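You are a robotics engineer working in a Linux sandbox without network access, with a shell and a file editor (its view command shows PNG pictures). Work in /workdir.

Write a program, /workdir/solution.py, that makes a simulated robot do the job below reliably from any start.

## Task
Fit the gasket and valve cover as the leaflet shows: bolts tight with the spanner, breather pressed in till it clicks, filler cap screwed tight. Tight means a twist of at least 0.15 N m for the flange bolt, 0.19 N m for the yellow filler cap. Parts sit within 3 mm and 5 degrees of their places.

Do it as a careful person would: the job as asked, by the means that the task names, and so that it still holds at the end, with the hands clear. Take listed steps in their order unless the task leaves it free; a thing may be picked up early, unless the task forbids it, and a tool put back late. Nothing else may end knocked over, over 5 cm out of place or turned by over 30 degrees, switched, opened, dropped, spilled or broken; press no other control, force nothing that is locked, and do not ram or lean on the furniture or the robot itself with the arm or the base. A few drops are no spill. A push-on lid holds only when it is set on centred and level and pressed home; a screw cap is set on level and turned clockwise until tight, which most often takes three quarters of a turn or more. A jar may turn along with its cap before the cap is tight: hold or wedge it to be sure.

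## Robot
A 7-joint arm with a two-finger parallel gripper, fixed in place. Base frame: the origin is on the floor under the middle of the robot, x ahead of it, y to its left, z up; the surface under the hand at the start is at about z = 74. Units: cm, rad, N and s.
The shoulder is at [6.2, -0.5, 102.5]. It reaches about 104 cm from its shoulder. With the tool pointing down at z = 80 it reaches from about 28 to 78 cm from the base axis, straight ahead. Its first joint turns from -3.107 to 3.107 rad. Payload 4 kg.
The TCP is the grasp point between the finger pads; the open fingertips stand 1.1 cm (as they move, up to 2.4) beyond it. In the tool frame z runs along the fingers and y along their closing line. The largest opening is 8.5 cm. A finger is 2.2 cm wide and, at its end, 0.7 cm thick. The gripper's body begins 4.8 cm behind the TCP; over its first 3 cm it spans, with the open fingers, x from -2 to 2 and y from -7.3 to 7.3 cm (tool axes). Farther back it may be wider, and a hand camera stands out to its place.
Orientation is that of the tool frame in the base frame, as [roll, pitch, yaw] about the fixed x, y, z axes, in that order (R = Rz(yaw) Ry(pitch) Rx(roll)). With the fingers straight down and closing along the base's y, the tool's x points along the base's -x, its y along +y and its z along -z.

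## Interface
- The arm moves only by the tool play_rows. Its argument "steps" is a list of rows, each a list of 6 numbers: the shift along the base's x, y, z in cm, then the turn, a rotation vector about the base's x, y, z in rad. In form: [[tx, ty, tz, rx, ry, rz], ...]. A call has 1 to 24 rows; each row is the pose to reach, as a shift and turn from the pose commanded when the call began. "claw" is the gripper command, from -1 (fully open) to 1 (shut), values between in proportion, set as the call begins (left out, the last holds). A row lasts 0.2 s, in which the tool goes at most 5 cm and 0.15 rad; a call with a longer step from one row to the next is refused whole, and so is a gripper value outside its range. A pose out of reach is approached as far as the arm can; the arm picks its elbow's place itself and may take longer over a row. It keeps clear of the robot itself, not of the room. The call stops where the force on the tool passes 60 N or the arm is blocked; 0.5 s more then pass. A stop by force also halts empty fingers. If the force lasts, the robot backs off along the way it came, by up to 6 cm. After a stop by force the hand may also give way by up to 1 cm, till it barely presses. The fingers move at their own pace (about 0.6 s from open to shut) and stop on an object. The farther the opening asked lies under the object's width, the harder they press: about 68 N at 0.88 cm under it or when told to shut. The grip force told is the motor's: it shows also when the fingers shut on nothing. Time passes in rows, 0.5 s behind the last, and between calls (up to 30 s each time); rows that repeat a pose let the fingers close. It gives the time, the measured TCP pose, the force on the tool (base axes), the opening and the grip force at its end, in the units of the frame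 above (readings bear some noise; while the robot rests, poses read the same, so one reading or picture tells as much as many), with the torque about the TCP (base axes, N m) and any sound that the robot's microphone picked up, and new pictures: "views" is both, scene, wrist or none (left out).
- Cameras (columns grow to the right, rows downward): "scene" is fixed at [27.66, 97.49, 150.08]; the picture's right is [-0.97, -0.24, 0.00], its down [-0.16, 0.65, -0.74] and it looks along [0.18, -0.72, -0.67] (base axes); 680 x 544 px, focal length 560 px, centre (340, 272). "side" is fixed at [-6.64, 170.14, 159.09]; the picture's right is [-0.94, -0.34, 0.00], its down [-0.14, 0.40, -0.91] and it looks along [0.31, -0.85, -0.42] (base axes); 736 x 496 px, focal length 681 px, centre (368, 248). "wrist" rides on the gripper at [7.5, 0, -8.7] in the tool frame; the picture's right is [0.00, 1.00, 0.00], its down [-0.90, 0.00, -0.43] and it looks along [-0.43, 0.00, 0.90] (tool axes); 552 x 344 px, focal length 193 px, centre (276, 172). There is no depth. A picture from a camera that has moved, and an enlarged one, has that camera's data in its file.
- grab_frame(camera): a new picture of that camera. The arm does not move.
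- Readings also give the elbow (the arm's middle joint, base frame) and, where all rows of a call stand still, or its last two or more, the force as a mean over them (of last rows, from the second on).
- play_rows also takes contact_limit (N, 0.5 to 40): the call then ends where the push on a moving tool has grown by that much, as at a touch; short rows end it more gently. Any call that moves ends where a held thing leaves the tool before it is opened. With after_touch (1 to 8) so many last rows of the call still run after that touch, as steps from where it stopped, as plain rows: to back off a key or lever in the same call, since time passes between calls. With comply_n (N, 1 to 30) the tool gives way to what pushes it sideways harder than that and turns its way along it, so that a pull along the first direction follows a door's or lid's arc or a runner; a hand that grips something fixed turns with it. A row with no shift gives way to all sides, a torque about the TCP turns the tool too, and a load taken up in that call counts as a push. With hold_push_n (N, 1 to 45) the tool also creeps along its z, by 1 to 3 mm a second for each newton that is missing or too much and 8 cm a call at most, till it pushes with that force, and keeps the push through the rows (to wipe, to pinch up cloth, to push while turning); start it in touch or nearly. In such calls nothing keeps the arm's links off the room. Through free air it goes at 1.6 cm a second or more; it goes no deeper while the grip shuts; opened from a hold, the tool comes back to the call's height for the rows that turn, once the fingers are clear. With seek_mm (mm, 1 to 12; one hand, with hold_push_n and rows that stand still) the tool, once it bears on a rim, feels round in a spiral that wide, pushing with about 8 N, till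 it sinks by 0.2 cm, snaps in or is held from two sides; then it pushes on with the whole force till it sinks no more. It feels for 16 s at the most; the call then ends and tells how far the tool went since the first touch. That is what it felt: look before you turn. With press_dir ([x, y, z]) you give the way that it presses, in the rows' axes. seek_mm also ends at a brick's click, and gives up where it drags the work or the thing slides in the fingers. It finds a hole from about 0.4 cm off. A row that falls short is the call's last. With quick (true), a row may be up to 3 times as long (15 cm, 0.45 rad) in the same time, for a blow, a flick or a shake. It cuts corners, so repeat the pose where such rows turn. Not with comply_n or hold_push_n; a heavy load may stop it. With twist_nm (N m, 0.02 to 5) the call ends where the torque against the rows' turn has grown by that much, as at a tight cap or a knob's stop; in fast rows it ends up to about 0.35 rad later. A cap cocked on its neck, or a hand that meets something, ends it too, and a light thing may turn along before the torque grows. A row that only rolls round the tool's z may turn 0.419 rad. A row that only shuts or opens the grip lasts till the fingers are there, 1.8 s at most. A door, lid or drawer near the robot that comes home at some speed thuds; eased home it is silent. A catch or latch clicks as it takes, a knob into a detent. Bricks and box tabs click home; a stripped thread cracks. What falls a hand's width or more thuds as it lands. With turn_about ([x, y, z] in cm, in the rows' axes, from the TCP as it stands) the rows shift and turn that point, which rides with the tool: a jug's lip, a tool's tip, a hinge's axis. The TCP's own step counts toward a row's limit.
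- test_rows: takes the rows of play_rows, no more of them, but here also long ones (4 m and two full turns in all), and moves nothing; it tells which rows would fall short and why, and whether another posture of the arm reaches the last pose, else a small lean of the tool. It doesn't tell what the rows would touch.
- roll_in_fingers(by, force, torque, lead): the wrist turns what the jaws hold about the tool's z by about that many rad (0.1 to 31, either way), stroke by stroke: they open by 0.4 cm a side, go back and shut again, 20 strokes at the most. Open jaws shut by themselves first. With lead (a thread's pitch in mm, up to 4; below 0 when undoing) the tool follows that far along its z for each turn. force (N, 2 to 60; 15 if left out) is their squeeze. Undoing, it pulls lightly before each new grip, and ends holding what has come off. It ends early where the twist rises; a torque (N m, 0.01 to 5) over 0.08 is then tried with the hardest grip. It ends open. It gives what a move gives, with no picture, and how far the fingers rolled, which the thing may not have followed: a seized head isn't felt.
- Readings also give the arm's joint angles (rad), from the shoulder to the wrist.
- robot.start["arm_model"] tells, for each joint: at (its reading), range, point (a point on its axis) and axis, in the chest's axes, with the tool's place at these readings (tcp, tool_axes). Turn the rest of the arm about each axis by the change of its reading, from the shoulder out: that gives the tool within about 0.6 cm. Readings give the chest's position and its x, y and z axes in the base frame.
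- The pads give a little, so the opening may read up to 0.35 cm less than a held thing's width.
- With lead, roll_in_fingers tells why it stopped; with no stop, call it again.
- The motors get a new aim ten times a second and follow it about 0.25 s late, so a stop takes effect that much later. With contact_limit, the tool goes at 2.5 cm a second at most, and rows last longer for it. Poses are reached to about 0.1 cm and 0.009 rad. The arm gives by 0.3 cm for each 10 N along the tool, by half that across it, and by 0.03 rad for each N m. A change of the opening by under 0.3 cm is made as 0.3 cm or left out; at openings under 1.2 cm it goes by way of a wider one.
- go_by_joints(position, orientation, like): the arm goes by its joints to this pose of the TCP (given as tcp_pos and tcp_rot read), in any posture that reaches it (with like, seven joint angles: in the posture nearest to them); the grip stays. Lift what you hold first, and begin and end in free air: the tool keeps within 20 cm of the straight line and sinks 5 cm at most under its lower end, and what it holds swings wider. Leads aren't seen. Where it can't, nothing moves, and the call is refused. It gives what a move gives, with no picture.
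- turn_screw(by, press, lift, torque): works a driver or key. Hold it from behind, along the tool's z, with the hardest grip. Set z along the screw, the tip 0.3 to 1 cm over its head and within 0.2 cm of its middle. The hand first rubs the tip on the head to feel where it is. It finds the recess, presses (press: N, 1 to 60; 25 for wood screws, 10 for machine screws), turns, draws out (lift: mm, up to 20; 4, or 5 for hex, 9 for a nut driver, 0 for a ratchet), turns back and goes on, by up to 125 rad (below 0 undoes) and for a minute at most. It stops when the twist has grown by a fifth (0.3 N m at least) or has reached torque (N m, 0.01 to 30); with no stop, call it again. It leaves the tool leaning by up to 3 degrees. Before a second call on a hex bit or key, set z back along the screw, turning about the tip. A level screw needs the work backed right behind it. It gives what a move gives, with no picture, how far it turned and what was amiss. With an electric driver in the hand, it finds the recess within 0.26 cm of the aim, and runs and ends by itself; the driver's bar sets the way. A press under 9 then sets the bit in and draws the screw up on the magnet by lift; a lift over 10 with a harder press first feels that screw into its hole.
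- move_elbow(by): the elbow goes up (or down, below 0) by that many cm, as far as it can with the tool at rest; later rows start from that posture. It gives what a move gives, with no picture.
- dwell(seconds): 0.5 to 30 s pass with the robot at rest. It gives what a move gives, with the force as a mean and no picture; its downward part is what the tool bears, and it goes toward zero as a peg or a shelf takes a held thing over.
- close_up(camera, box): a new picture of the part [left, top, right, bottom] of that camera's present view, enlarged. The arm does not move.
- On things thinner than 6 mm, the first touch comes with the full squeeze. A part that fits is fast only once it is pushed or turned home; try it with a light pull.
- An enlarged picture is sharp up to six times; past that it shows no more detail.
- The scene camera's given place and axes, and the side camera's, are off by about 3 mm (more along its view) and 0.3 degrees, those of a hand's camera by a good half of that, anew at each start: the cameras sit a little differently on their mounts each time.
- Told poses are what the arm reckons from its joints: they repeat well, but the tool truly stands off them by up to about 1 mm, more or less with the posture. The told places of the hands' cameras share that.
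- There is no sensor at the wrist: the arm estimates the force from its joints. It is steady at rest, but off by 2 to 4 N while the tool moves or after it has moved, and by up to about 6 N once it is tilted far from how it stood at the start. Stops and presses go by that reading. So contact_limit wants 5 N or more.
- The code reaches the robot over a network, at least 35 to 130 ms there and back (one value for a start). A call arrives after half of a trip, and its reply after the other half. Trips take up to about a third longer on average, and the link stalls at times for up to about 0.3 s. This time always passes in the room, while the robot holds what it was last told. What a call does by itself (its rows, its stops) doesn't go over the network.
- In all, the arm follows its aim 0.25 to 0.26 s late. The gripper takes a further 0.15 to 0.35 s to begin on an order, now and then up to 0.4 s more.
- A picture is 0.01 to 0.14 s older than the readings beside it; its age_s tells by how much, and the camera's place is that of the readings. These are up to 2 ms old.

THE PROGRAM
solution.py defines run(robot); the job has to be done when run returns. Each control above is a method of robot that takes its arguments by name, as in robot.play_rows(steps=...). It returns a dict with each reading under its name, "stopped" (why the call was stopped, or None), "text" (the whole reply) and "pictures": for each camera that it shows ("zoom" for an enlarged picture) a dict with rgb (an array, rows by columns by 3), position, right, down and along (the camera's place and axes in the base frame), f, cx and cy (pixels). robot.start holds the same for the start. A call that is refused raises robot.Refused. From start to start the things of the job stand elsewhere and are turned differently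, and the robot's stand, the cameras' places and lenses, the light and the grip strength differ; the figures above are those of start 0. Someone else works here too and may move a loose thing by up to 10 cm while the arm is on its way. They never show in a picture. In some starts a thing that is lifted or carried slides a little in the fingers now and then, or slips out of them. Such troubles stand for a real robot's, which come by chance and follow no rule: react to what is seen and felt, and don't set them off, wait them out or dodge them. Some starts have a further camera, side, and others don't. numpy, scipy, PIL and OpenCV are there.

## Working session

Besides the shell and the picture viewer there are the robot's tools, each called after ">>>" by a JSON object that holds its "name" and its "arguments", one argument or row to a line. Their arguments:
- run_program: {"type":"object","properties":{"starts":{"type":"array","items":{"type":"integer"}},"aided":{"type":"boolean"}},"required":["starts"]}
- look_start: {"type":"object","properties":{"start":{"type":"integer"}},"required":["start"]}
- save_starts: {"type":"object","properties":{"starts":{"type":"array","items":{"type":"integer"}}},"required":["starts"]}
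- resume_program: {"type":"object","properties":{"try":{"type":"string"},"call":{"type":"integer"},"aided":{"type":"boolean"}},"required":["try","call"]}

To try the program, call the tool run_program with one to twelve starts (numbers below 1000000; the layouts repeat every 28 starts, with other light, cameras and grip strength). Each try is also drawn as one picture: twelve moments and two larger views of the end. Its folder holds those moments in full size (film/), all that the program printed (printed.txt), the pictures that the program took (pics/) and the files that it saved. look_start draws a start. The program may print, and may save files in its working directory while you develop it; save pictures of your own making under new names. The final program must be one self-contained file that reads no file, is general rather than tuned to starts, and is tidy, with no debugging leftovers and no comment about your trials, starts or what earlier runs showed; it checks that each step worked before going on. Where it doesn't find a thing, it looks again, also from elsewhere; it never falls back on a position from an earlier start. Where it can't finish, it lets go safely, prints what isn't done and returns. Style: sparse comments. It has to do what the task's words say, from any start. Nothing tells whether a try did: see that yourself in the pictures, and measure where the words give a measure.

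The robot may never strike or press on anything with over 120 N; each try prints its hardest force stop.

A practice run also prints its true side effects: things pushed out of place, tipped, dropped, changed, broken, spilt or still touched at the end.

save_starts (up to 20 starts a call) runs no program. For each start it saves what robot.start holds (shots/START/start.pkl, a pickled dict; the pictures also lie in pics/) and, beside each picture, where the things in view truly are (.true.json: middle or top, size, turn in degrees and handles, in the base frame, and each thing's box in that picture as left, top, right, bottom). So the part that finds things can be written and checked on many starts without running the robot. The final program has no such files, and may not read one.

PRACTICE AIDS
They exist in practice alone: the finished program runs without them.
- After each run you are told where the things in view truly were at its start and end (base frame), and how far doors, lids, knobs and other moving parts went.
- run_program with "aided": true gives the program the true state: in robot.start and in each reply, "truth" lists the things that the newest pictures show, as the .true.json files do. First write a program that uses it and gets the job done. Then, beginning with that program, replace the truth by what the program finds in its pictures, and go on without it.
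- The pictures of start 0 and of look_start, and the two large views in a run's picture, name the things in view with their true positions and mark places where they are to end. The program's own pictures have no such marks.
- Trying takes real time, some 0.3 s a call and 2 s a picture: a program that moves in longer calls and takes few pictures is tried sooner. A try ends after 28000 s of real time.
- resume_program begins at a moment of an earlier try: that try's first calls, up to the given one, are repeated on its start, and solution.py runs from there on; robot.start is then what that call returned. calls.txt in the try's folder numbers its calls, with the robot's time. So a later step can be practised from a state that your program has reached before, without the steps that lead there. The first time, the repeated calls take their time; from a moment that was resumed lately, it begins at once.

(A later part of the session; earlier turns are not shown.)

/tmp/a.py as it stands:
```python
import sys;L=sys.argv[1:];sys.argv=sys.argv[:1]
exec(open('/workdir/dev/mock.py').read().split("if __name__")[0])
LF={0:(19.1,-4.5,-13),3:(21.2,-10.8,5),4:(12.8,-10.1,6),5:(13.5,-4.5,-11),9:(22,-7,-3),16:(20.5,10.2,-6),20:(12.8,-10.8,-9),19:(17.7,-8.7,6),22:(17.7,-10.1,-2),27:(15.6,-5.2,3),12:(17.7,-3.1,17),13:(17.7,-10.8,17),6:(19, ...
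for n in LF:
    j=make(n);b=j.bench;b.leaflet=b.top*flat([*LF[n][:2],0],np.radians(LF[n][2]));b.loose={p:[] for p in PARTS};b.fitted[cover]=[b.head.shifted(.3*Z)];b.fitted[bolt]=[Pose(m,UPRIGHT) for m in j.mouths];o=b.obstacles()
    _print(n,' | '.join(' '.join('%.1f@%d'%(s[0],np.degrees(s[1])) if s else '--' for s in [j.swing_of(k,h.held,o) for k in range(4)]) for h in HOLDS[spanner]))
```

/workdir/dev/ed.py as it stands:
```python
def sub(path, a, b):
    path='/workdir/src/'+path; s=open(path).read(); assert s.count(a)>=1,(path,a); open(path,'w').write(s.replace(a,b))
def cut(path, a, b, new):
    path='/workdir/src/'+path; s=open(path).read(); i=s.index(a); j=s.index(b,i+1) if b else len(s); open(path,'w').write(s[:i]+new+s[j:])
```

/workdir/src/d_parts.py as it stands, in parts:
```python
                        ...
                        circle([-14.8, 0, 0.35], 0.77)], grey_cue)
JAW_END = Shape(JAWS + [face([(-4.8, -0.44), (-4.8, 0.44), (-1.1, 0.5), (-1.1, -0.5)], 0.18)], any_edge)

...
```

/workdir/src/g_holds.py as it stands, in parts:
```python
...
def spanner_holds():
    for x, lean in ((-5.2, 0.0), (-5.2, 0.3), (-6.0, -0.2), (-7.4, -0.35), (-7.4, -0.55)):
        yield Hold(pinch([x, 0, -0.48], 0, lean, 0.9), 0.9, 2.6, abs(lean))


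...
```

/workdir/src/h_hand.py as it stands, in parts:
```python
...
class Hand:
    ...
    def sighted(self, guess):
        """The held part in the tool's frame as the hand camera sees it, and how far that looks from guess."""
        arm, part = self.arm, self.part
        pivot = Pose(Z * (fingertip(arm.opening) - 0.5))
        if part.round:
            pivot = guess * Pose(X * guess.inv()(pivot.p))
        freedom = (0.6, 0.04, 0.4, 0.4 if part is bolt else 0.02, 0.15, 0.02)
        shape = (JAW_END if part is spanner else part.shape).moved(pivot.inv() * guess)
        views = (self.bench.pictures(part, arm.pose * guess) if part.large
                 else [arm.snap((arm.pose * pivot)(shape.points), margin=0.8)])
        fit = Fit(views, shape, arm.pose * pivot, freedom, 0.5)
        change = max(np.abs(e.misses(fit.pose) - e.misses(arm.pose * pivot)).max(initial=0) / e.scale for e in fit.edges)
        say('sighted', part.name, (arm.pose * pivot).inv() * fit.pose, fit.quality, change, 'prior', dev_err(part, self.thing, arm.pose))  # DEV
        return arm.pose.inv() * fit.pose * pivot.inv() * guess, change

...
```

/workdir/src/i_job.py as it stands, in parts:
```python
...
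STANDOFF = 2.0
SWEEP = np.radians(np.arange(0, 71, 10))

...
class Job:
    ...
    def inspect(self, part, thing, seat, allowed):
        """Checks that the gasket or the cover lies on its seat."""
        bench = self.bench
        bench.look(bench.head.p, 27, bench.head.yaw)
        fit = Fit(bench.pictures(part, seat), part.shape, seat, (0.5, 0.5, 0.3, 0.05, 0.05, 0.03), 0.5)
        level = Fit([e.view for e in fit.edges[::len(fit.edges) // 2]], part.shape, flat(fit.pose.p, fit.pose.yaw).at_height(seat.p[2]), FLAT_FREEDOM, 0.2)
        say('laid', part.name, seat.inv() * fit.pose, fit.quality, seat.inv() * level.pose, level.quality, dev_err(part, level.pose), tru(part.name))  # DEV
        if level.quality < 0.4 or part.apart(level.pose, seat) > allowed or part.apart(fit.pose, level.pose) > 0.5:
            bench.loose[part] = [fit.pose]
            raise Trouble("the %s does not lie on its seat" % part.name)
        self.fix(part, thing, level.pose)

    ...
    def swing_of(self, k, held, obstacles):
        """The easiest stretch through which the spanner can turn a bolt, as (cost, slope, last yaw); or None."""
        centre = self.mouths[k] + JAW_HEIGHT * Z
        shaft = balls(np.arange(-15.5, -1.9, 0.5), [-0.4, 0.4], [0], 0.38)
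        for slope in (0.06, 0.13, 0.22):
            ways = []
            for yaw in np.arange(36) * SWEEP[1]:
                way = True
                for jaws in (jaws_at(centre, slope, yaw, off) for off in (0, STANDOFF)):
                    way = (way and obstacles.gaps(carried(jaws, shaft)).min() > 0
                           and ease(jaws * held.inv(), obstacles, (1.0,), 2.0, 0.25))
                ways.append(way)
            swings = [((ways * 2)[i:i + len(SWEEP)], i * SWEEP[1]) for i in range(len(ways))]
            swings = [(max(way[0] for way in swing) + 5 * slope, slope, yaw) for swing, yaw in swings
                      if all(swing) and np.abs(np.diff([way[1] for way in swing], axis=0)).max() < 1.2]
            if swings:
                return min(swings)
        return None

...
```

View /workdir/dev/v.png

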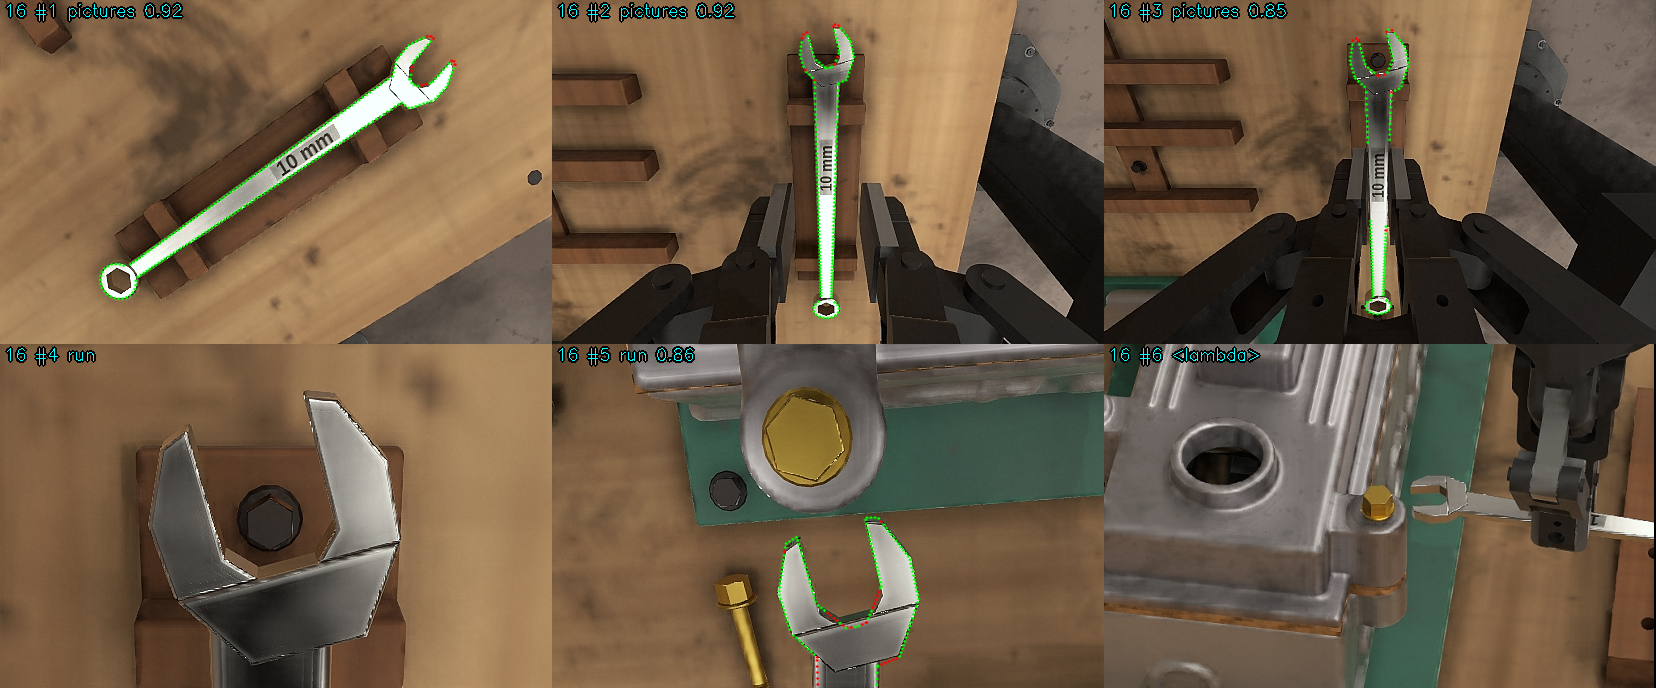

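```bash
cd /workdir && python3 - <<'E'
exec(open('/workdir/dev/ed.py').read())
sub('i_job.py','np.arange(0, 71, 10)','np.arange(0, 66, 5)')
sub('i_job.py','np.arange(36) * SWEEP[1]','np.arange(0, 2 * np.pi - 0.01, SWEEP[1])')
sub('g_holds.py','((-5.2, 0.0), (-5.2, 0.3), (-6.0, -0.2), (-7.4, -0.35), (-7.4, -0.55))','((-5.2, 0.0), (-5.2, 0.3), (-7.4, -0.35), (-9.0, -0.55), (-5.2, 0.6))')
sub('h_hand.py','(JAW_END if part is spanner else part.shape)','part.shape')
cut('d_parts.py','JAW_END =','\n\n','')
E
sed -i "s/'%.1f@%d'%(s\[0\],np.degrees(s\[1\]))/'%.1f@%d'%(s[0],(np.degrees(s[2])+180.5)%360)/; s/for k in range(4)\]/for k in (1,3)]/" /tmp/a.py; time python3 /tmp/a.py 2>&1 | tail -14
```

```text
0 0.3@195 0.8@280 | 0.4@240 0.4@280 | 0.4@190 1.1@115 | 0.4@205 1.2@115 | 0.7@10 0.4@280
3 0.3@195 -- | 0.6@290 1.7@310 | 0.3@190 -- | 0.4@190 -- | 0.5@290 0.7@30
4 0.3@195 0.3@50 | 0.4@230 0.4@45 | 0.4@190 1.1@105 | 0.4@200 1.2@110 | 1.6@240 0.5@50
5 0.3@195 -- | 0.9@40 1.4@30 | 0.3@190 -- | 0.4@190 -- | 1.5@35 0.5@35
9 -- -- | 1.4@295 3.0@305 | 0.3@190 -- | 0.4@190 -- | 0.6@15 0.9@15
16 0.3@260 0.3@45 | 0.4@195 0.4@280 | 0.4@190 1.2@255 | 0.4@215 1.2@95 | 0.4@240 0.5@280
20 0.3@195 1.0@50 | 0.4@225 0.4@50 | 0.4@190 1.2@115 | 0.4@215 3.3@115 | 0.9@40 0.5@40
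19 -- -- | 1.4@280 -- | 0.7@190 -- | 0.7@190 -- | -- --
22 -- -- | 1.4@280 1.6@290 | 0.7@190 -- | 0.7@190 -- | 1.7@10 0.7@20
27 0.3@195 0.3@50 | 0.4@195 0.4@45 | 0.4@190 1.3@255 | 0.4@220 1.2@100 | 0.5@245 0.6@50
12 0.3@270 0.7@250 | 0.4@240 0.7@265 | 0.4@190 1.1@115 | 0.4@205 1.2@115 | 0.5@260 2.5@270
13 0.3@265 0.3@50 | 0.4@195 0.4@40 | 0.4@190 1.8@255 | 0.4@220 1.2@110 | 0.5@250 0.6@50
6 0.3@195 0.3@280 | 0.3@195 0.4@280 | 0.4@190 0.8@255 | 0.4@240 -- | 0.5@265 0.5@50
real	0m24.049s
user	0m24.089s
sys	0m0.061s
```

```bash
cd /workdir && wc -l src/* && cat build.sh && cat src/a_base.py src/b_arm.py
```

```text
  111 src/a_base.py
  305 src/b_arm.py
  200 src/c_fit.py
  164 src/d_parts.py
  120 src/e_see.py
  162 src/f_bench.py
  124 src/g_holds.py
  201 src/h_hand.py
  285 src/i_job.py
  100 src/z_dev.py
 1772 total
#!/bin/bash
# build.sh exp.py [run_dir_prefix mark]
cd /workdir
cat $(ls src/[a-y]_*.py) src/z_dev.py $1 > solution.py
if [ -n "$2" ]; then d=$(ls -d runs/$2* | head -1); echo "STATE = $(cat $d/state_$3.txt)" >> solution.py; echo $d $(grep "MARK $3 " $d/log.txt); fi
python3 -c "exec(open('/workdir/solution.py').read())" && date
from functools import lru_cache, partial
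from itertools import islice

import numpy as np
import cv2
from scipy.optimize import least_squares, minimize
from scipy.ndimage import gaussian_filter
from scipy.spatial.transform import Rotation

X, Y, Z = np.eye(3)


# ---------------------------------------------------------------- geometry

def unit(v):
    v = np.asarray(v, float)
    return v / np.linalg.norm(v, axis=-1, keepdims=True)


def wrap(a, period=2 * np.pi):
    return (a + period / 2) % period - period / 2


def rot(v):
    return cv2.Rodrigues(np.asarray(v, float))[0]


def rotvec(R):
    return Rotation.from_matrix(R).as_rotvec()


def heading(a):
    return np.array([np.cos(a), np.sin(a), 0.0])


def bearing(v):
    return float(np.arctan2(v[1], v[0]))


class Pose:
    def __init__(self, p=(0, 0, 0), R=None):
        self.p = np.array(p, float)
        self.R = np.eye(3) if R is None else np.array(R, float)

    def __mul__(self, other):
        return Pose(self(other.p), self.R @ other.R)

    def __call__(self, points):
        return np.asarray(points, float) @ self.R.T + self.p

    def inv(self):
        return Pose(-self.R.T @ self.p, self.R.T)

    def shifted(self, d):
        return Pose(self.p + d, self.R)

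    def at_height(self, z):
        return Pose([self.p[0], self.p[1], z], self.R)

    def turned(self, v, about=None):
        about = self.p if about is None else np.asarray(about, float)
        R = rot(v)
        return Pose(about + R @ (self.p - about), R @ self.R)

    @property
    def yaw(self):
        return bearing(self.R[:, 0])


def flat(p, yaw):
    return Pose(p, rot(Z * yaw))


def down(p, yaw):
    """Fingers straight down, the hand camera standing out towards yaw."""
    x = heading(yaw)
    return Pose(p, np.column_stack([x, np.cross(-Z, x), -Z]))


class View:
    def __init__(self, picture, correction=None):
        axes = np.column_stack([picture[k] for k in ("right", "down", "along")])
        u, _, vt = np.linalg.svd(axes)
        self.told = Pose(picture["position"], u @ vt)
        self.pose = self.told if correction is None else self.told * correction
        self.f = float(picture["f"])
        self.c = np.array([picture["cx"], picture["cy"]], float) - 0.5
        self.rgb = np.ascontiguousarray(picture["rgb"], dtype=np.uint8)
        self.size = np.array(self.rgb.shape[1::-1])

    def project(self, points):
        q = (np.asarray(points, float) - self.pose.p) @ self.pose.R
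        return self.c + self.f * q[..., :2] / np.maximum(q[..., 2:], 0.1)

    def ray(self, uv):
        q = (np.asarray(uv, float) - self.c) / self.f
        return unit(np.concatenate([q, np.ones_like(q[..., :1])], -1) @ self.pose.R.T)

    def on_level(self, uv, z):
        d = self.ray(uv)
        return self.pose.p + d * (z - self.pose.p[2]) / d[..., 2:]

    def inside(self, uv, margin=0):
        return np.all((uv >= margin) & (uv <= self.size - 1 - margin), axis=-1)

    def plan(self, frame, half, step):
        """The picture redrawn on the xy plane of frame: columns along x, rows along y."""
        xs, ys = (np.arange(-round(h / step), round(h / step) + 1) * step for h in half)
        gx, gy = np.meshgrid(xs, ys)
        uv = self.project(frame(np.stack([gx, gy, 0 * gx], -1))).astype(np.float32)
        return cv2.remap(self.rgb, uv[..., 0], uv[..., 1], cv2.INTER_LINEAR), self.inside(uv)


# ---------------------------------------------------------------- the arm's shape

SHOULDER = np.array([6.0, 0.0, 102.47])
UPPER_ARM = np.array([0.0, -1.18, 42.07])
FOREARM = np.array([0.0, 1.30, 31.44])
HAND_LENGTH = 30.94
JOINT_LOW = np.array([-3.05, -2.19, -3.05, 0.08, -3.05, -2.04, -3.05])
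JOINT_HIGH = np.array([3.05, 2.19, 3.05, 2.53, 3.05, 2.04, 3.05])
LEVERS = np.array([70, 70, 40, 50, 35, 35, 12])
FULLY_OPEN = 8.5


class Trouble(Exception):
    pass


def fingertip(width):
    """How far the fingertips stand beyond the TCP at this opening."""
    return np.sqrt(5.71 ** 2 - (width / 2 - 0.62) ** 2) - 3.32


def forward(q):
    R = rot(Z * q[0]) @ rot(Y * q[1])
    elbow = SHOULDER + R @ UPPER_ARM
    R = R @ rot(-Z * q[2]) @ rot(Y * q[3])
    wrist = elbow + R @ FOREARM
    R = R @ rot(-Z * q[4]) @ rot(Y * q[5]) @ rot(Z * (np.pi - q[6]))
    return elbow, wrist, Pose(wrist + R[:, 2] * HAND_LENGTH, R)


def inverse(pose, swivel):
    """The postures that reach pose with the third joint at swivel."""
    w = pose.p - pose.R[:, 2] * HAND_LENGTH - SHOULDER
    twist = rot(-Z * swivel)
    u = UPPER_ARM @ twist
    k = (w @ w - u @ u - FOREARM @ FOREARM) / 2 - u[1] * FOREARM[1]
    k /= FOREARM[2] * np.hypot(u[0], u[2])
    if abs(k) > 1:
        return []
    bend = np.arctan2(u[0], u[2]) + np.arccos(k)
    lower = twist @ rot(Y * bend)
    v = UPPER_ARM + lower @ FOREARM
    out = w[0] ** 2 + w[1] ** 2 - v[1] ** 2
    if out <= 0:
        return []
    q1 = bearing(w) - np.arctan2(v[1], np.sqrt(out))
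    q2 = np.arctan2(np.sqrt(out), w[2]) - np.arctan2(v[0], v[2])
    W = (rot(Z * q1) @ rot(Y * q2) @ lower).T @ pose.R
    q5, q6 = -np.arctan2(W[1, 2], W[0, 2]), np.arccos(np.clip(W[2, 2], -1, 1))
    q7 = np.pi - np.arctan2(W[2, 1], -W[2, 0])
    return [wrap(np.array([q1, q2, swivel, bend, q5 + flip, sign * q6, q7 + flip]))
            for flip, sign in ((0, 1), (np.pi, -1))]


def slack(q):
    return min((q - JOINT_LOW).min(), (JOINT_HIGH - q).min())


def awkwardness(q):
    room = np.minimum(q - JOINT_LOW, JOINT_HIGH - q)
    return (0.6 * abs(q[2]) + 12 * np.sum(np.maximum(0.45 - room, 0) ** 2)
            + 30 * max(0.3 - abs(q[5]), 0) ** 2 + 0.15 * abs(q[4]))


def posture(pose, margin=0.12):
    """The easiest posture for pose, or None."""
    best = None
    for swivel in (0, 0.35, -0.35, 0.7, -0.7, 1.1, -1.1):
        if best is not None and awkwardness(best) < 0.6 * abs(swivel):
            break
        for q in inverse(pose, swivel):
            if slack(q) > margin and (best is None or awkwardness(q) < awkwardness(best)):
                best = q
    return best


def follow(q, poses, margin=0.06):
    """The posture after passing through poses from q, or None where a joint runs out."""
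    for pose in poses:
        options = inverse(pose, q[2])
        if not options:
            return None
        nearest = min(options, key=lambda o: np.abs(o - q).max())
        if np.abs(nearest - q).max() > 1.0 or slack(nearest) < margin:
            return None
        q = nearest
    return q


def straightened(q0, q1, depth=3):
    """Postures on from q0 to q1, between which joint moves keep the tool near the straight line."""
    q, aim = (q0 + q1) / 2, (forward(q0)[2].p + forward(q1)[2].p) / 2
    if not depth or (np.linalg.norm(forward(q)[2].p - aim) < 3.5 and np.abs(q1 - q0)[:6].max() < 1.5):
        return [q1]
    for _ in range(5):
        p = forward(q)[2].p
        J = np.column_stack([(forward(q + 1e-4 * e)[2].p - p) / 1e-4 for e in np.eye(7)])
        q = np.clip(q + J.T @ np.linalg.solve(J @ J.T + 30 * np.eye(3), aim - p), JOINT_LOW + 0.2, JOINT_HIGH - 0.2)
    return straightened(q0, q, depth - 1) + straightened(q, q1, depth - 1)


def between(a, b, n):
    d, v = b.p - a.p, rotvec(b.R @ a.R.T)
    return [a.turned(v * k / n).shifted(d * k / n) for k in range(1, n + 1)]


def balls(xs, ys, zs, radius):
    points = np.stack(np.meshgrid(xs, ys, zs), -1).reshape(-1, 3)
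    return np.column_stack([points, np.full(len(points), radius)])


def carried(pose, spheres):
    return np.column_stack([pose(spheres[:, :3]), spheres[:, 3]])


HAND_BODY = np.vstack([
    balls([0], [-2, 0, 2], [-6.8], 2.1), balls([0], [0], [-9.5, -12], 4.0),
    balls([0], [0], [-16, -20, -24, -28], 4.9), balls([8.1], [0], [-10], 2.1),
    balls([5.5], [0], [-11.3], 1.2), balls([-5], [0], [-9.4, -11], 2.2),
    balls([5.5], [-3, 0, 3], [-16.5, -19], 2.6)])


@lru_cache(maxsize=64)
def hand_spheres(width):
    """Spheres (x, y, z, radius) that fill the hand, in the tool frame."""
    h, tip, sides = width / 2, fingertip(width), np.array([-1, 1])
    knuckle, hinge = np.array([h + 2.5, tip - 5.0]), np.array([5.5 + 0.25 * h, -6.4])
    parts = [HAND_BODY,
             balls(np.linspace(-0.77, 0.77, 5), sides * (h + 0.33), tip - np.arange(0.33, 3.8, 0.45), 0.33),
             balls([-0.4, 0.4], sides * (h + 0.95), tip - np.arange(1.05, 4, 0.5), 0.37),
             balls([-1.2, 0, 1.2], sides * (h + 0.8), [tip - 4.5, tip - 5.7], 0.8)]
    for t in np.linspace(0, 1, 5):
        y, z = knuckle + t * (hinge - knuckle)
        parts.append(balls(sides * (0.6 + 0.4 * t), sides * y, [z], 0.85 + 0.25 * t))
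    parts.append(balls([-0.8, 0.8], sides * (4.5 + 0.35 * h), [-8.2], 1.4))
    return np.vstack(parts)


class Boxes:
    """Obstacles, each given as a frame and two opposite corners in it."""

    def __init__(self, items):
        self.centre = np.array([f((np.array(lo) + hi) / 2) for f, lo, hi in items])
        self.half = np.array([(np.array(hi) - lo) / 2 for _, lo, hi in items])
        self.R = np.array([f.R for f, _, _ in items])

    def gaps(self, spheres):
        d = np.abs((spheres[None, :, :3] - self.centre[:, None]) @ self.R) - self.half[:, None]
        d = np.linalg.norm(np.maximum(d, 0), axis=2) + np.minimum(d.max(2), 0)
        return d.min(0) - spheres[:, 3]

    def to_arm(self, q, spheres):
        elbow, wrist, tool = forward(q)
        links = np.column_stack([np.linspace(elbow, wrist, 7), np.full(7, 6.0)])
        return self.gaps(np.vstack([carried(tool, spheres), links])).min()


# ---------------------------------------------------------------- moving and looking

class Arm:
    def __init__(self, robot):
        self.robot, self.heard = robot, ""
        self.note(robot.start)
        self.aim = self.pose
        self.cameras = {name: View(p) for name, p in robot.start["pictures"].items()}
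        self.told_mount = self.pose.inv() * self.cameras["wrist"].told
        self.correction = {name: Pose() for name in self.cameras}
        self.gain = {name: np.ones(3) for name in self.cameras}

    @property
    def mount(self):
        return self.told_mount * self.correction["wrist"]

    def note(self, reply):
        self.reply = reply
        self.pose = Pose(reply["tcp_pos"], Rotation.from_euler("xyz", reply["tcp_rot"]).as_matrix())
        self.q = np.array(reply["joint angles"])
        self.opening = reply["opening"]
        self.heard += reply["text"].partition("heard:")[2].partition("\n")[0]
        self.force, self.torque = np.array(reply["ft_force"]), np.array(reply["torque"])
        return reply

    def call(self, name, **arguments):
        reply = self.note(getattr(self.robot, name)(**arguments))
        self.aim = self.pose
        return reply["stopped"]

    def play(self, poses, **options):
        """Runs through poses, one to a row; returns why it stopped, or None."""
        for first in range(0, len(poses), 24):
            part = poses[first:first + 24]
            steps = [np.r_[p.p - self.aim.p, rotvec(p.R @ self.aim.R.T)].tolist() for p in part]
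            reply = self.note(self.robot.play_rows(steps=steps, **options))
            self.aim = part[-1]
            short = "out of reach" in reply["text"]
            if reply["stopped"] or short or "hold_push_n" in options or "comply_n" in options:
                self.aim = self.pose
            if reply["stopped"] or short:
                return reply["stopped"] or "out of reach"
        return None

    def line(self, goal, step=2.5, turn=0.12, **options):
        n = max(np.linalg.norm(goal.p - self.aim.p) / step,
                np.linalg.norm(rotvec(goal.R @ self.aim.R.T)) / turn, 1)
        return self.play(between(self.aim, goal, int(np.ceil(n))) + [goal], **options)

    def shift(self, d, **options):
        return self.line(self.aim.shifted(d), **options)

    def settle(self, goal, tip=(0, 0, 2), **options):
        """Goes to goal and trims the aim until the point tip of the tool is there."""
        stop = self.line(goal, **options)
        for _ in range(2):
            miss = goal(tip) - self.pose(tip)
            if stop or np.abs(miss).max() < 0.06:
                break
            stop = self.play([self.aim.shifted(np.clip(miss, -0.2, 0.2))] * 2)
        return stop

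    def grip(self, width):
        self.play([self.aim] * 3, claw=float(np.clip(1 - 2 * width / FULLY_OPEN, -1, 1)))
        return self.opening

    def swing(self, goal, q):
        angles = Rotation.from_matrix(goal.R).as_euler("xyz")
        try:
            stop = self.call("go_by_joints", position=goal.p.tolist(), orientation=angles.tolist(), like=q.tolist())
            self.aim = self.pose if stop else goal
        except self.robot.Refused as refusal:
            say("refused", refusal, self.q, q)  # DEV
            way = np.linspace(self.q, q, int(np.abs(q - self.q).sum() / 0.04) + 2)
            stop = self.play([forward(at)[2] for at in way[1:]] + [goal], contact_limit=25)
        if stop:
            raise Trouble("the arm was stopped on its way: %s" % stop)

    def go(self, goal, obstacles, q=None, load=None):
        """Travels to goal clear of the obstacles, rising at either end as far as needed."""
        q = posture(goal) if q is None else q
        if q is None:
            raise Trouble("a pose is out of reach")
        spheres = hand_spheres(round(self.opening, 1))
        if load is not None:
            spheres = np.vstack([spheres, load])

        def raised(pose, at, height):
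            inwards = -heading(bearing(pose.p - SHOULDER))
            for pull in (0, 0.25, -0.25, 0.6):
                up = pose.shifted(height * (Z + pull * inwards))
                there = follow(at, between(pose, up, 3), 0.02) if height else at
                if there is not None:
                    return height, up, there, obstacles.to_arm(there, spheres)
            return None

        starts, ends = ([r for r in (raised(p, at, h) for h in (0, 5, 10, 16, 24, 32)) if r]
                        for p, at in ((self.aim, self.q), (goal, q)))
        routes = sorted(((a, b) for a in starts for b in ends), key=lambda r: r[0][0] + r[1][0])
        for (rise, start, q0, gap0), (drop, end, q1, gap1) in routes:
            stops = straightened(q0, q1)
            way = [at for a, b in zip([q0] + stops, stops)
                   for at in np.linspace(a, b, int((np.abs(b - a) * LEVERS).max() / 2) + 2)]
            gone = 0.3 * np.arange(len(way))
            wanted = np.minimum(3.0, np.minimum(gap0 + gone, gap1 + gone[::-1]) - 0.3)
            if any(obstacles.to_arm(at, spheres) < gap for at, gap in zip(way, wanted)):
                continue
            if rise and self.line(start):
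                raise Trouble("the arm could not rise")
            for at in stops[:-1]:
                self.swing(forward(at)[2], at)
            if np.abs(q1 - q0).max() < 0.25:
                self.line(end)
            else:
                self.swing(end, q1)
            if drop:
                self.line(goal)
            if np.linalg.norm(self.pose.p - goal.p) > 0.5 or np.linalg.norm(rotvec(self.pose.R @ goal.R.T)) > 0.05:
                raise Trouble("the arm did not reach its pose")
            return
        raise Trouble("there is no clear way for the arm")

    def snap(self, points, camera="wrist", margin=0.0):
        """An enlarged picture that shows the points with margin (cm) around them."""
        view = self.cameras[camera]
        view.pose = self.pose * self.mount if camera == "wrist" else view.told * self.correction[camera]
        points = np.atleast_2d(points)
        uv = np.clip(view.project(points) + 0.5, 0, view.size)
        pad = margin * view.f / max(((points - view.pose.p) @ view.pose.R[:, 2]).min(), 3)
        low, high = uv.min(0) - pad, uv.max(0) + pad
        half = view.size * np.clip(((high - low) / view.size).max(), 1 / 6, 1) / 2
        middle = np.clip((low + high) / 2, half, view.size - half)
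        box = [int(round(v)) for v in np.r_[middle - half, middle + half]]
        reply = self.robot.close_up(camera=camera, box=box)
        view = View(reply["pictures"]["zoom"], self.correction[camera])
        view.rgb = np.clip(view.rgb * self.gain[camera], 0, 255).astype(np.uint8)
        view.tool, view.opening = self.pose, self.opening
        dev_picture(reply, view, camera)  # DEV
        return view

    def eye(self, target, distance, yaw, tilt):
        """The tool pose from which the hand camera sees target clear of the fingers, tilted from straight above."""
        ahead = 0.14
        sight = np.array([-np.sin(ahead), 0, np.cos(ahead)])
        pose = down(np.zeros(3), yaw).turned(np.cross(heading(yaw), Z) * ahead).turned(tilt)
        return pose.shifted(target - pose(self.mount.p + distance * sight))
```

```bash
cd /workdir && cat src/c_fit.py src/d_parts.py
```

```text
# ---------------------------------------------------------------- fitting shapes to pictures

def circle(centre, radius, n=32, axis=2):
    a = np.arange(n) * 2 * np.pi / n
    return np.roll(np.column_stack([np.cos(a), np.sin(a), 0 * a]), axis + 1, 1) * radius + centre


def cuboid(low, high, bevel=0.0):
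    corners = np.stack(np.meshgrid(*zip(low, high)), -1).reshape(-1, 3).astype(float)
    if not bevel:
        return corners
    inward = np.sign(corners.mean(0) - corners) * bevel
    outs = unit([[1, 0, 0], [0, 1, 0], [0, 0, 1], [1, 1, 0], [1, 0, 1], [0, 1, 1], [1, 1, 1]])
    return np.vstack([corners + inward * (1 - out) for out in outs])


def post(x, y, profile, n=32):
    """An upright solid of revolution from (height, radius) pairs."""
    return np.vstack([circle([x, y, z], r, n) for z, r in profile])


def rod(profile, n=32):
    """A solid of revolution round x from (x, radius) pairs."""
    return np.vstack([circle([x, 0, 0], r, n, 0) for x, r in profile])


class Shape:
    """Convex pieces that stand out by cue, and the rims of holes that stand out by rim_cue."""

    def __init__(self, pieces=(), cue=None, rims=(), rim_cue=None):
        self.pieces, self.cue, self.rims, self.rim_cue = list(pieces), cue, list(rims), rim_cue
        self.points = np.vstack(self.pieces + self.rims)
        self.middle = (self.points.min(0) + self.points.max(0)) / 2

    def placed(self, pose):
        return [pose(piece) for piece in self.pieces]

    def moved(self, pose):
        return Shape(self.placed(pose), self.cue, [pose(rim) for rim in self.rims], self.rim_cue)


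def shadow(view, pieces, grow=0):
    """The part of the picture that convex pieces cover."""
    mask = np.zeros(view.rgb.shape[:2], np.uint8)
    for piece in pieces:
        uv = np.clip(view.project(piece), -2e4, 2e4)
        cv2.fillConvexPoly(mask, cv2.convexHull(np.round(uv * 16).astype(np.int32)), 1, shift=4)
    return cv2.dilate(mask, np.ones((2 * grow + 1,) * 2, np.uint8)) > 0


def sample(image, uv):
    """Values of a picture at a grid of places, which has two axes before the last."""
    uv = uv.astype(np.float32)
    return cv2.remap(image, uv[..., 0], uv[..., 1], cv2.INTER_LINEAR, borderMode=cv2.BORDER_REPLICATE)


def lookup(mask, uv):
    at = np.clip(np.round(uv), 0, np.array(mask.shape[1::-1]) - 1).astype(int)
    return mask[at[..., 1], at[..., 0]]


def outline(view, pose, pieces):
    """Points on the outline of the pieces, and the outward normals in the picture."""
    points, normals = [], []
    for piece in pieces:
        uv = view.project(pose(piece))
        loop = cv2.convexHull(uv.astype(np.float32), returnPoints=False)[:, 0]
        loop = np.r_[loop, loop[0]]
        sides = np.diff(uv[loop], axis=0)
        run = np.r_[0, np.cumsum(np.linalg.norm(sides, axis=1) + 1e-9)]
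        n = int(np.clip(run[-1] / 4, 14, 300))
        at = (np.arange(n) + 0.5) * run[-1] / n
        points.append(np.column_stack([np.interp(at, run, piece[loop, k]) for k in range(3)]))
        normals.append(unit(sides[np.searchsorted(run, at) - 1][:, ::-1] * [1, -1] + 1e-9))
    points, normals = np.vstack(points), np.vstack(normals)
    uv, body = view.project(pose(points)), shadow(view, [pose(piece) for piece in pieces])
    keep = view.inside(uv, 2) & ~lookup(body, uv + 2 * normals) & ~lookup(body, uv + 4 * normals)
    return points[keep], normals[keep]


class Edges:
    """Where a picture shows an edge near each outline point."""

    def __init__(self, view, image, pose, pieces, reach, hidden):
        points, normals = outline(view, pose, pieces)
        keep = ~lookup(hidden, view.project(pose(points)))
        self.view, self.points, self.normals = view, points[keep], normals[keep]
        self.found, self.weight, self.scale = np.zeros((0, 2)), np.zeros(0), 1.0
        if not keep.any():
            return
        world = pose(self.points)
        uv = view.project(world)
        self.scale = view.f / np.median((world - view.pose.p) @ view.pose.R[:, 2])
        span = float(np.clip(reach * self.scale, 2.5, 60))
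        side = self.normals[:, None, ::-1] * [1, -1]

        def across(picture, middle, along):
            line = middle[:, None] + along[:, None] * self.normals[:, None]
            return sum(sample(picture, line + k * side).astype(np.float32) for k in (-1.5, -0.5, 0.5, 1.5)) / 4

        along = np.arange(-np.ceil(span) - 3, np.ceil(span) + 3.1, 0.5)
        profile = across(image, uv, along)
        fall, drop = (profile[:, 6 - k:len(along) - 6 - k] - profile[:, 6 + k:len(along) - 6 + k] for k in (2, 5))
        if profile.ndim == 3:
            fall, drop = np.linalg.norm(fall, axis=2), np.linalg.norm(drop, axis=2)
        along, fall = along[7:-7], fall + 0.5 * drop
        peak = (fall[:, 1:-1] >= fall[:, :-2]) & (fall[:, 1:-1] > fall[:, 2:])
        liking = peak * np.sqrt(np.maximum(fall[:, 1:-1], 0)) * np.exp(-0.4 * (along / span) ** 2)
        rows, best = np.arange(len(uv)), liking.argmax(1)
        self.found = uv + along[best, None] * self.normals
        self.weight = np.clip(drop[rows, best + 1], 0, 1) ** 2 * (liking.max(1) > 0)

        # The edge lies where half of the outer colour is mixed in, whatever the shading inside.
        colours = across(view.rgb, self.found, np.arange(-3.25, 3.3, 0.5))
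        inner, outer = colours[:, :2].mean(1), colours[:, -2:].mean(1)
        tone = unit(inner + 3)
        axis = outer - inner - 0.95 * tone * np.sum((outer - inner) * tone, 1, keepdims=True)
        mix = np.einsum("nkc,nc->nk", colours - inner[:, None], axis)
        mix /= np.sum((outer - inner) * axis, 1, keepdims=True) + 1e-3
        self.found += np.clip(3.5 - 0.5 * np.clip(mix, 0, 1).sum(1, keepdims=True), -1.5, 1.5) * self.normals

    def misses(self, pose):
        return np.sum((self.view.project(pose(self.points)) - self.found) * self.normals, 1)


def nudge(x):
    return Pose(x[:3], rot(x[3:]))


class Fit:
    """The pose of a shape in some views; freedom is how far it may be off along and round its own axes.

    quality is the share of the outline that lies on an edge.
    """

    def __init__(self, views, shape, guess, freedom, reach=0.5, hiding=()):
        freedom = np.array(freedom, float)
        free = np.flatnonzero(freedom)
        layers = []
        for view in views:
            hidden = shadow(view, list(hiding) + finger_pieces(view.opening, view.tool), 4)
            if shape.cue is finger_cue:
                hidden[:] = False
            layers += [(view, cue(view.rgb).astype(np.float32), pieces, hidden)
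                       for cue, pieces in ((shape.cue, shape.pieces), (shape.rim_cue, shape.rims)) if cue]
        x = np.zeros(6)
        for r in np.geomspace(reach, min(reach, 0.05), 6):
            self.edges = [Edges(view, image, guess * nudge(x), pieces, r, hidden)
                          for view, image, pieces, hidden in layers]
            weight = np.concatenate([e.weight for e in self.edges])
            spread = np.concatenate([np.full(len(e.weight), max(0.3 * r * e.scale, 0.5)) for e in self.edges])
            for _ in range(4):
                miss = self.misses(guess * nudge(x)) / spread
                J = np.column_stack([(self.misses(guess * nudge(x + 1e-4 * np.eye(6)[k])) / spread - miss) / 1e-4
                                     for k in free])
                w = 0.25 * weight / (1 + miss ** 2 / 2) ** 2
                stiff = freedom[free] ** -2.0
                x[free] -= np.linalg.solve(J.T @ (w[:, None] * J) + np.diag(stiff), J.T @ (w * miss) + stiff * x[free])
        self.pose = guess * nudge(x)
        on_edge = (np.abs(self.misses(self.pose)) < 2.5 * spread) & (weight > 0.2)
        self.quality = on_edge.sum() / max(len(on_edge), 20)
        dev_fit(self, views)  # DEV

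    def misses(self, pose):
        return np.concatenate([e.misses(pose) for e in self.edges])


def spot(view, shape, rest, cue, area, hiding=(), count=1):
    """Likely poses of a shape that lies as rest says, anywhere in area (frame, half sizes), best first."""
    frame, half = area
    pieces = shape.placed(rest)
    low, high = np.vstack(pieces).min(0), np.vstack(pieces).max(0)
    middle, size = (low + high) / 2, np.linalg.norm((high - low)[:2])
    step = 0.25 if size > 20 else 0.1
    frame = frame.at_height(middle[2] + 0.2 * (high[2] - low[2]))
    xs, ys = (np.arange(-round(h / step), round(h / step) + 1) * step for h in half)
    uv = view.project(frame(np.stack(np.meshgrid(xs, ys, [0]), -1)[:, :, 0]))
    image = cue(view.rgb) * ~shadow(view, list(hiding) + finger_pieces(view.opening, view.tool), 2)
    plan = sample(image.astype(np.float32), uv) * view.inside(uv)
    n = int(size / 2 / step) + 7
    angles = np.arange(0, 2 * np.pi, min(0.17, 4 * step / size))
    best, turn = np.full(plan.shape, -1.0), np.zeros(plan.shape)
    for angle in angles:
        body = np.zeros((2 * n + 1,) * 2, np.uint8)
        for piece in pieces:
            xy = ((piece - middle) @ rot(Z * angle).T)[:, :2] / step + n
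            cv2.fillConvexPoly(body, cv2.convexHull(np.round(xy * 16).astype(np.int32)), 1, shift=4)
        ring = cv2.dilate(body, cv2.getStructuringElement(cv2.MORPH_ELLIPSE, (11, 11))) - body
        score = cv2.filter2D(plan, -1, body / body.sum() - ring / ring.sum(), borderType=cv2.BORDER_CONSTANT)
        turn[score > best], best = angle, np.maximum(best, score)
    found = []
    for _ in range(count):
        _, score, _, (col, row) = cv2.minMaxLoc(best)
        pose = frame * flat([xs[col], ys[row], middle[2] - frame.p[2]], turn[row, col]) * Pose(-middle) * rest
        found.append((score, pose))
        xy = ((np.vstack(pieces) - middle) @ rot(Z * turn[row, col]).T)[:, :2] / step + (col, row)
        cv2.fillConvexPoly(best, cv2.convexHull(np.round(xy).astype(np.int32)), -1)
    return found


# ---------------------------------------------------------------- how the things look

BENCH_COLOUR = np.array([0.430, 0.333, 0.237])


def ramp(x, zero, one):
    return np.clip((x - zero) / (one - zero), 0, 1)


def hues(rgb):
    """Logarithms of red over green and of green over blue."""
    c = np.log(cv2.GaussianBlur(rgb.astype(np.float32), (0, 0), 0.6) + 3)
    return c[..., 0] - c[..., 1], c[..., 1] - c[..., 2]


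def brightness(rgb):
    level = cv2.GaussianBlur(rgb.astype(np.float32).mean(-1), (0, 0), 0.5)
    return level / (np.percentile(level[::4, ::4], 75) + 1)


def green_cue(rgb):
    u, v = hues(rgb)
    return ramp(u, -0.12, -0.35) * (v > -0.05)


def yellow_cue(rgb):
    u, v = hues(rgb)
    return ramp(1 - 1.5 * np.exp(-v), 0.0, 0.3) * ramp(v - 1.3 * u, 0.02, 0.2)


def grey_cue(rgb):
    u, v = hues(rgb)
    return ramp(np.abs(u) + np.abs(v), 0.5, 0.15)


def metal_cue(rgb):
    return grey_cue(rgb) * ramp(brightness(rgb), 0.25, 0.5)


def black_cue(rgb):
    return grey_cue(rgb) * ramp(brightness(rgb), 0.95, 0.65)


def cork_cue(rgb):
    u, v = hues(rgb)
    return ramp(u + v, 0.66, 0.82) * ramp(v - u, 0.0, 0.1) * ramp(v - u, 0.5, 0.35)


def hole_cue(rgb):
    return -1.2 * np.log(brightness(rgb) + 0.35)


def finger_cue(rgb):
    return 2.0 * np.dstack(hues(rgb) + (0.5 * np.log(brightness(rgb) + 0.5),))


def any_edge(rgb):
    return 3.5 * np.dstack(hues(rgb) + (np.log(brightness(rgb) + 0.4),))


# ---------------------------------------------------------------- the things' shapes, in cm

def finger_pieces(width, pose):
    h, tip, pieces = width / 2, fingertip(width), []
    arc = np.linspace(0, np.pi / 2, 5)
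    edge = [(s * (0.65 + 0.45 * np.cos(a)), tip - 0.45 + 0.45 * np.sin(a)) for s in (-1, 1) for a in arc]
    edge += [(-1.1, tip - 3.75), (1.1, tip - 3.75)]
    for side in (np.array([1, -1, 1]), np.ones(3)):
        pieces += [side * [(x, y, z) for x, z in edge for y in (h, h + 0.65)],
                   side * np.vstack([cuboid((-0.75, h + 0.6, tip - 4), (0.75, h + 1.3, tip - 1.2)),
                                     cuboid((-0.75, h + 0.6, tip - 4), (0.75, h + 1.1, tip - 0.65))]),
                   side * cuboid((-1.4, h + 0.1, tip - 6.5), (1.4, h + 3.3, tip - 4.2)),
                   side * cuboid((-2.0, h + 0.1, tip - 8.0), (2.0, h + 1.4, tip - 3.8))]
    return [pose(piece) for piece in pieces]


BOLT_HOLES = np.array([[-6.4, 9.5], [6.4, -5.5], [-6.4, -9.5], [6.4, 5.5]])


def ears(low, high, radius=1.15):
    return [np.vstack([post(x, y, [(low, radius), (high, radius)], 24),
                       cuboid((0.7 * x, y - 0.95, low), (x, y + 0.95, high))]) for x, y in BOLT_HOLES]


HEAD_HEIGHT = 7.8
HEAD = Shape([cuboid((-5.5, -13, -6.5), (5.5, 13, 0), 0.2)] + ears(-2.0, 0, 1.12), metal_cue,
             [circle([x, y, 0], 0.37) for x, y in BOLT_HOLES], hole_cue)

GASKET_THICK = 0.3
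GASKET = Shape([cuboid((-5.4, -12.9, 0), (-4.05, 12.9, 0.3)) * s for s in ([1, 1, 1], [-1, 1, 1])]
               + [cuboid((-5.4, 11.35, 0), (5.4, 12.9, 0.3)) * s for s in ([1, 1, 1], [1, -1, 1])]
               + ears(0, 0.3, 1.17), any_edge)

BOSS_HEIGHT = 3.4
FILLER = np.array([0.0, 8.1, 4.4])
GROMMET = np.array([0.0, -8.6, 4.0])
COVER = Shape([cuboid((-4.55, -11.8, 0), (4.55, 11.8, 3.4), 0.2), cuboid((-5.4, -12.9, 0), (5.4, 12.9, 0.5), 0.15),
               cuboid((-2, -4.3, 3), (2, 3.7, 5.4), 0.2), post(*FILLER[:2], [(3, 2.1), (FILLER[2], 2.05)])]
              + ears(0, BOSS_HEIGHT, 1.12), metal_cue,
              [circle([x, y, BOSS_HEIGHT], 0.39) for x, y in BOLT_HOLES] + [circle(GROMMET, 1.03)], hole_cue)

# A bolt's x runs from the underside of its flange to its tip, the breather's from its shoulder down its spigot.
BOLT = Shape([rod([(-0.82, 0.574), (-0.1, 0.574)], 6), rod([(-0.12, 0.66), (0, 0.66)]),
              rod([(0, 0.28), (4.2, 0.28), (4.3, 0.19)])], yellow_cue)
BOLT_HEAD = Shape(BOLT.pieces[:2], yellow_cue)
BREATHER = Shape([rod([(-2.0, 0.91), (0, 0.91)]), rod([(0, 0.57), (1.05, 0.57), (1.2, 0.46)]),
                  rod([(-3.0, 0.42), (-1.9, 0.42)]), rod([(-3.4, 0.4), (-2.97, 0.5)])], black_cue)

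CAP_RIM = np.array([(2.38 + 0.2 * np.cos(6 * a)) * heading(a) for a in np.radians(np.arange(-30, 31, 6))] + [(0, 0, 0)])
CAP = Shape([np.vstack([CAP_RIM + Z * 1.05, CAP_RIM + Z * 2.1]) @ rot(Z * k * np.pi / 3) for k in range(6)]
            + [cuboid((-2.2, -0.6, 2), (2.2, 0.6, 3.4), 0.2), post(0, 0, [(0, 1.5), (1, 1.5)])], yellow_cue)


def face(outline, z):
    return np.array([(x, y, z) for x, y in outline])


# The spanner's origin lies between its open jaws, its shaft along -x. Its sides mirror the bench, so only tops count.
JAW_ANGLE = np.radians(15)
JAWS = [face(o, 0.23) * [1, s, 1] @ rot(Z * JAW_ANGLE).T for s in (-1, 1) for o in (
    [(-1.33, 0), (-1.25, 0.55), (-0.4, 1.05), (-0.58, 0.15), (-0.58, 0)], [(-0.58, 0.15), (-0.4, 1.05), (-0.05, 0.53)],
    [(-0.05, 0.53), (-0.4, 1.05), (0.25, 1.05), (0.95, 0.72), (1.0, 0.53)])]
SPANNER = Shape(JAWS + [face([(-14.1, -0.3), (-14.1, 0.3), (-1.1, 0.5), (-1.1, -0.5)], 0.18),
                        circle([-14.8, 0, 0.35], 0.77)], grey_cue)


# The leaflet's upper corner, from the middle of its foot.
LEAFLET = np.array([12.7, 21.0, 27.7])

BLOCK = Shape(rims=[circle([0, y, 0], 0.35) for y in (-6, -2, 2, 6)], rim_cue=hole_cue)


TABLE = 74.0
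FLAT_FREEDOM = (1.0, 1.0, 0, 0, 0, 0.25)
ASKEW = (0, 0, 0.3, 0.03, 0.08, 0)


class Part:
    """A loose thing: its shape, how it lies, what makes it stand out, and how many there are."""

    def __init__(self, name, shape, rest, cue, count=1):
        self.name, self.shape, self.rest, self.cue, self.count = name, shape, rest, cue, count
        self.large = np.ptp(shape.points[:, 1]) > 20
        self.round = shape in (BOLT, BREATHER)
        self.freedom = np.add(FLAT_FREEDOM, (0, 0, 0, 0.4 * (shape is BOLT), 0, 0))

    def apart(self, a, b):
        """How far the thing's ends lie apart between two poses."""
        points = self.shape.points * (X if self.round else 1)
        return np.linalg.norm(a(points) - b(points), axis=1).max()

    def boxes(self, pose):
        return [(pose, piece.min(0), piece.max(0)) for piece in self.shape.pieces]


gasket = Part("gasket", GASKET, Pose(Z * (TABLE + 1.4)), cork_cue)
cover = Part("cover", COVER, Pose(Z * TABLE), metal_cue)
bolt = Part("bolt", BOLT, Pose(Z * (TABLE + 0.66), rot(Y * 0.09)), yellow_cue, len(BOLT_HOLES))
spanner = Part("spanner", SPANNER, Pose(Z * (TABLE + 1.8)), grey_cue)
breather = Part("breather", BREATHER, Pose(Z * (TABLE + 0.93)), black_cue)
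cap = Part("filler cap", CAP, Pose(Z * TABLE), yellow_cue)
PARTS = (gasket, cover, bolt, spanner, breather, cap)
```

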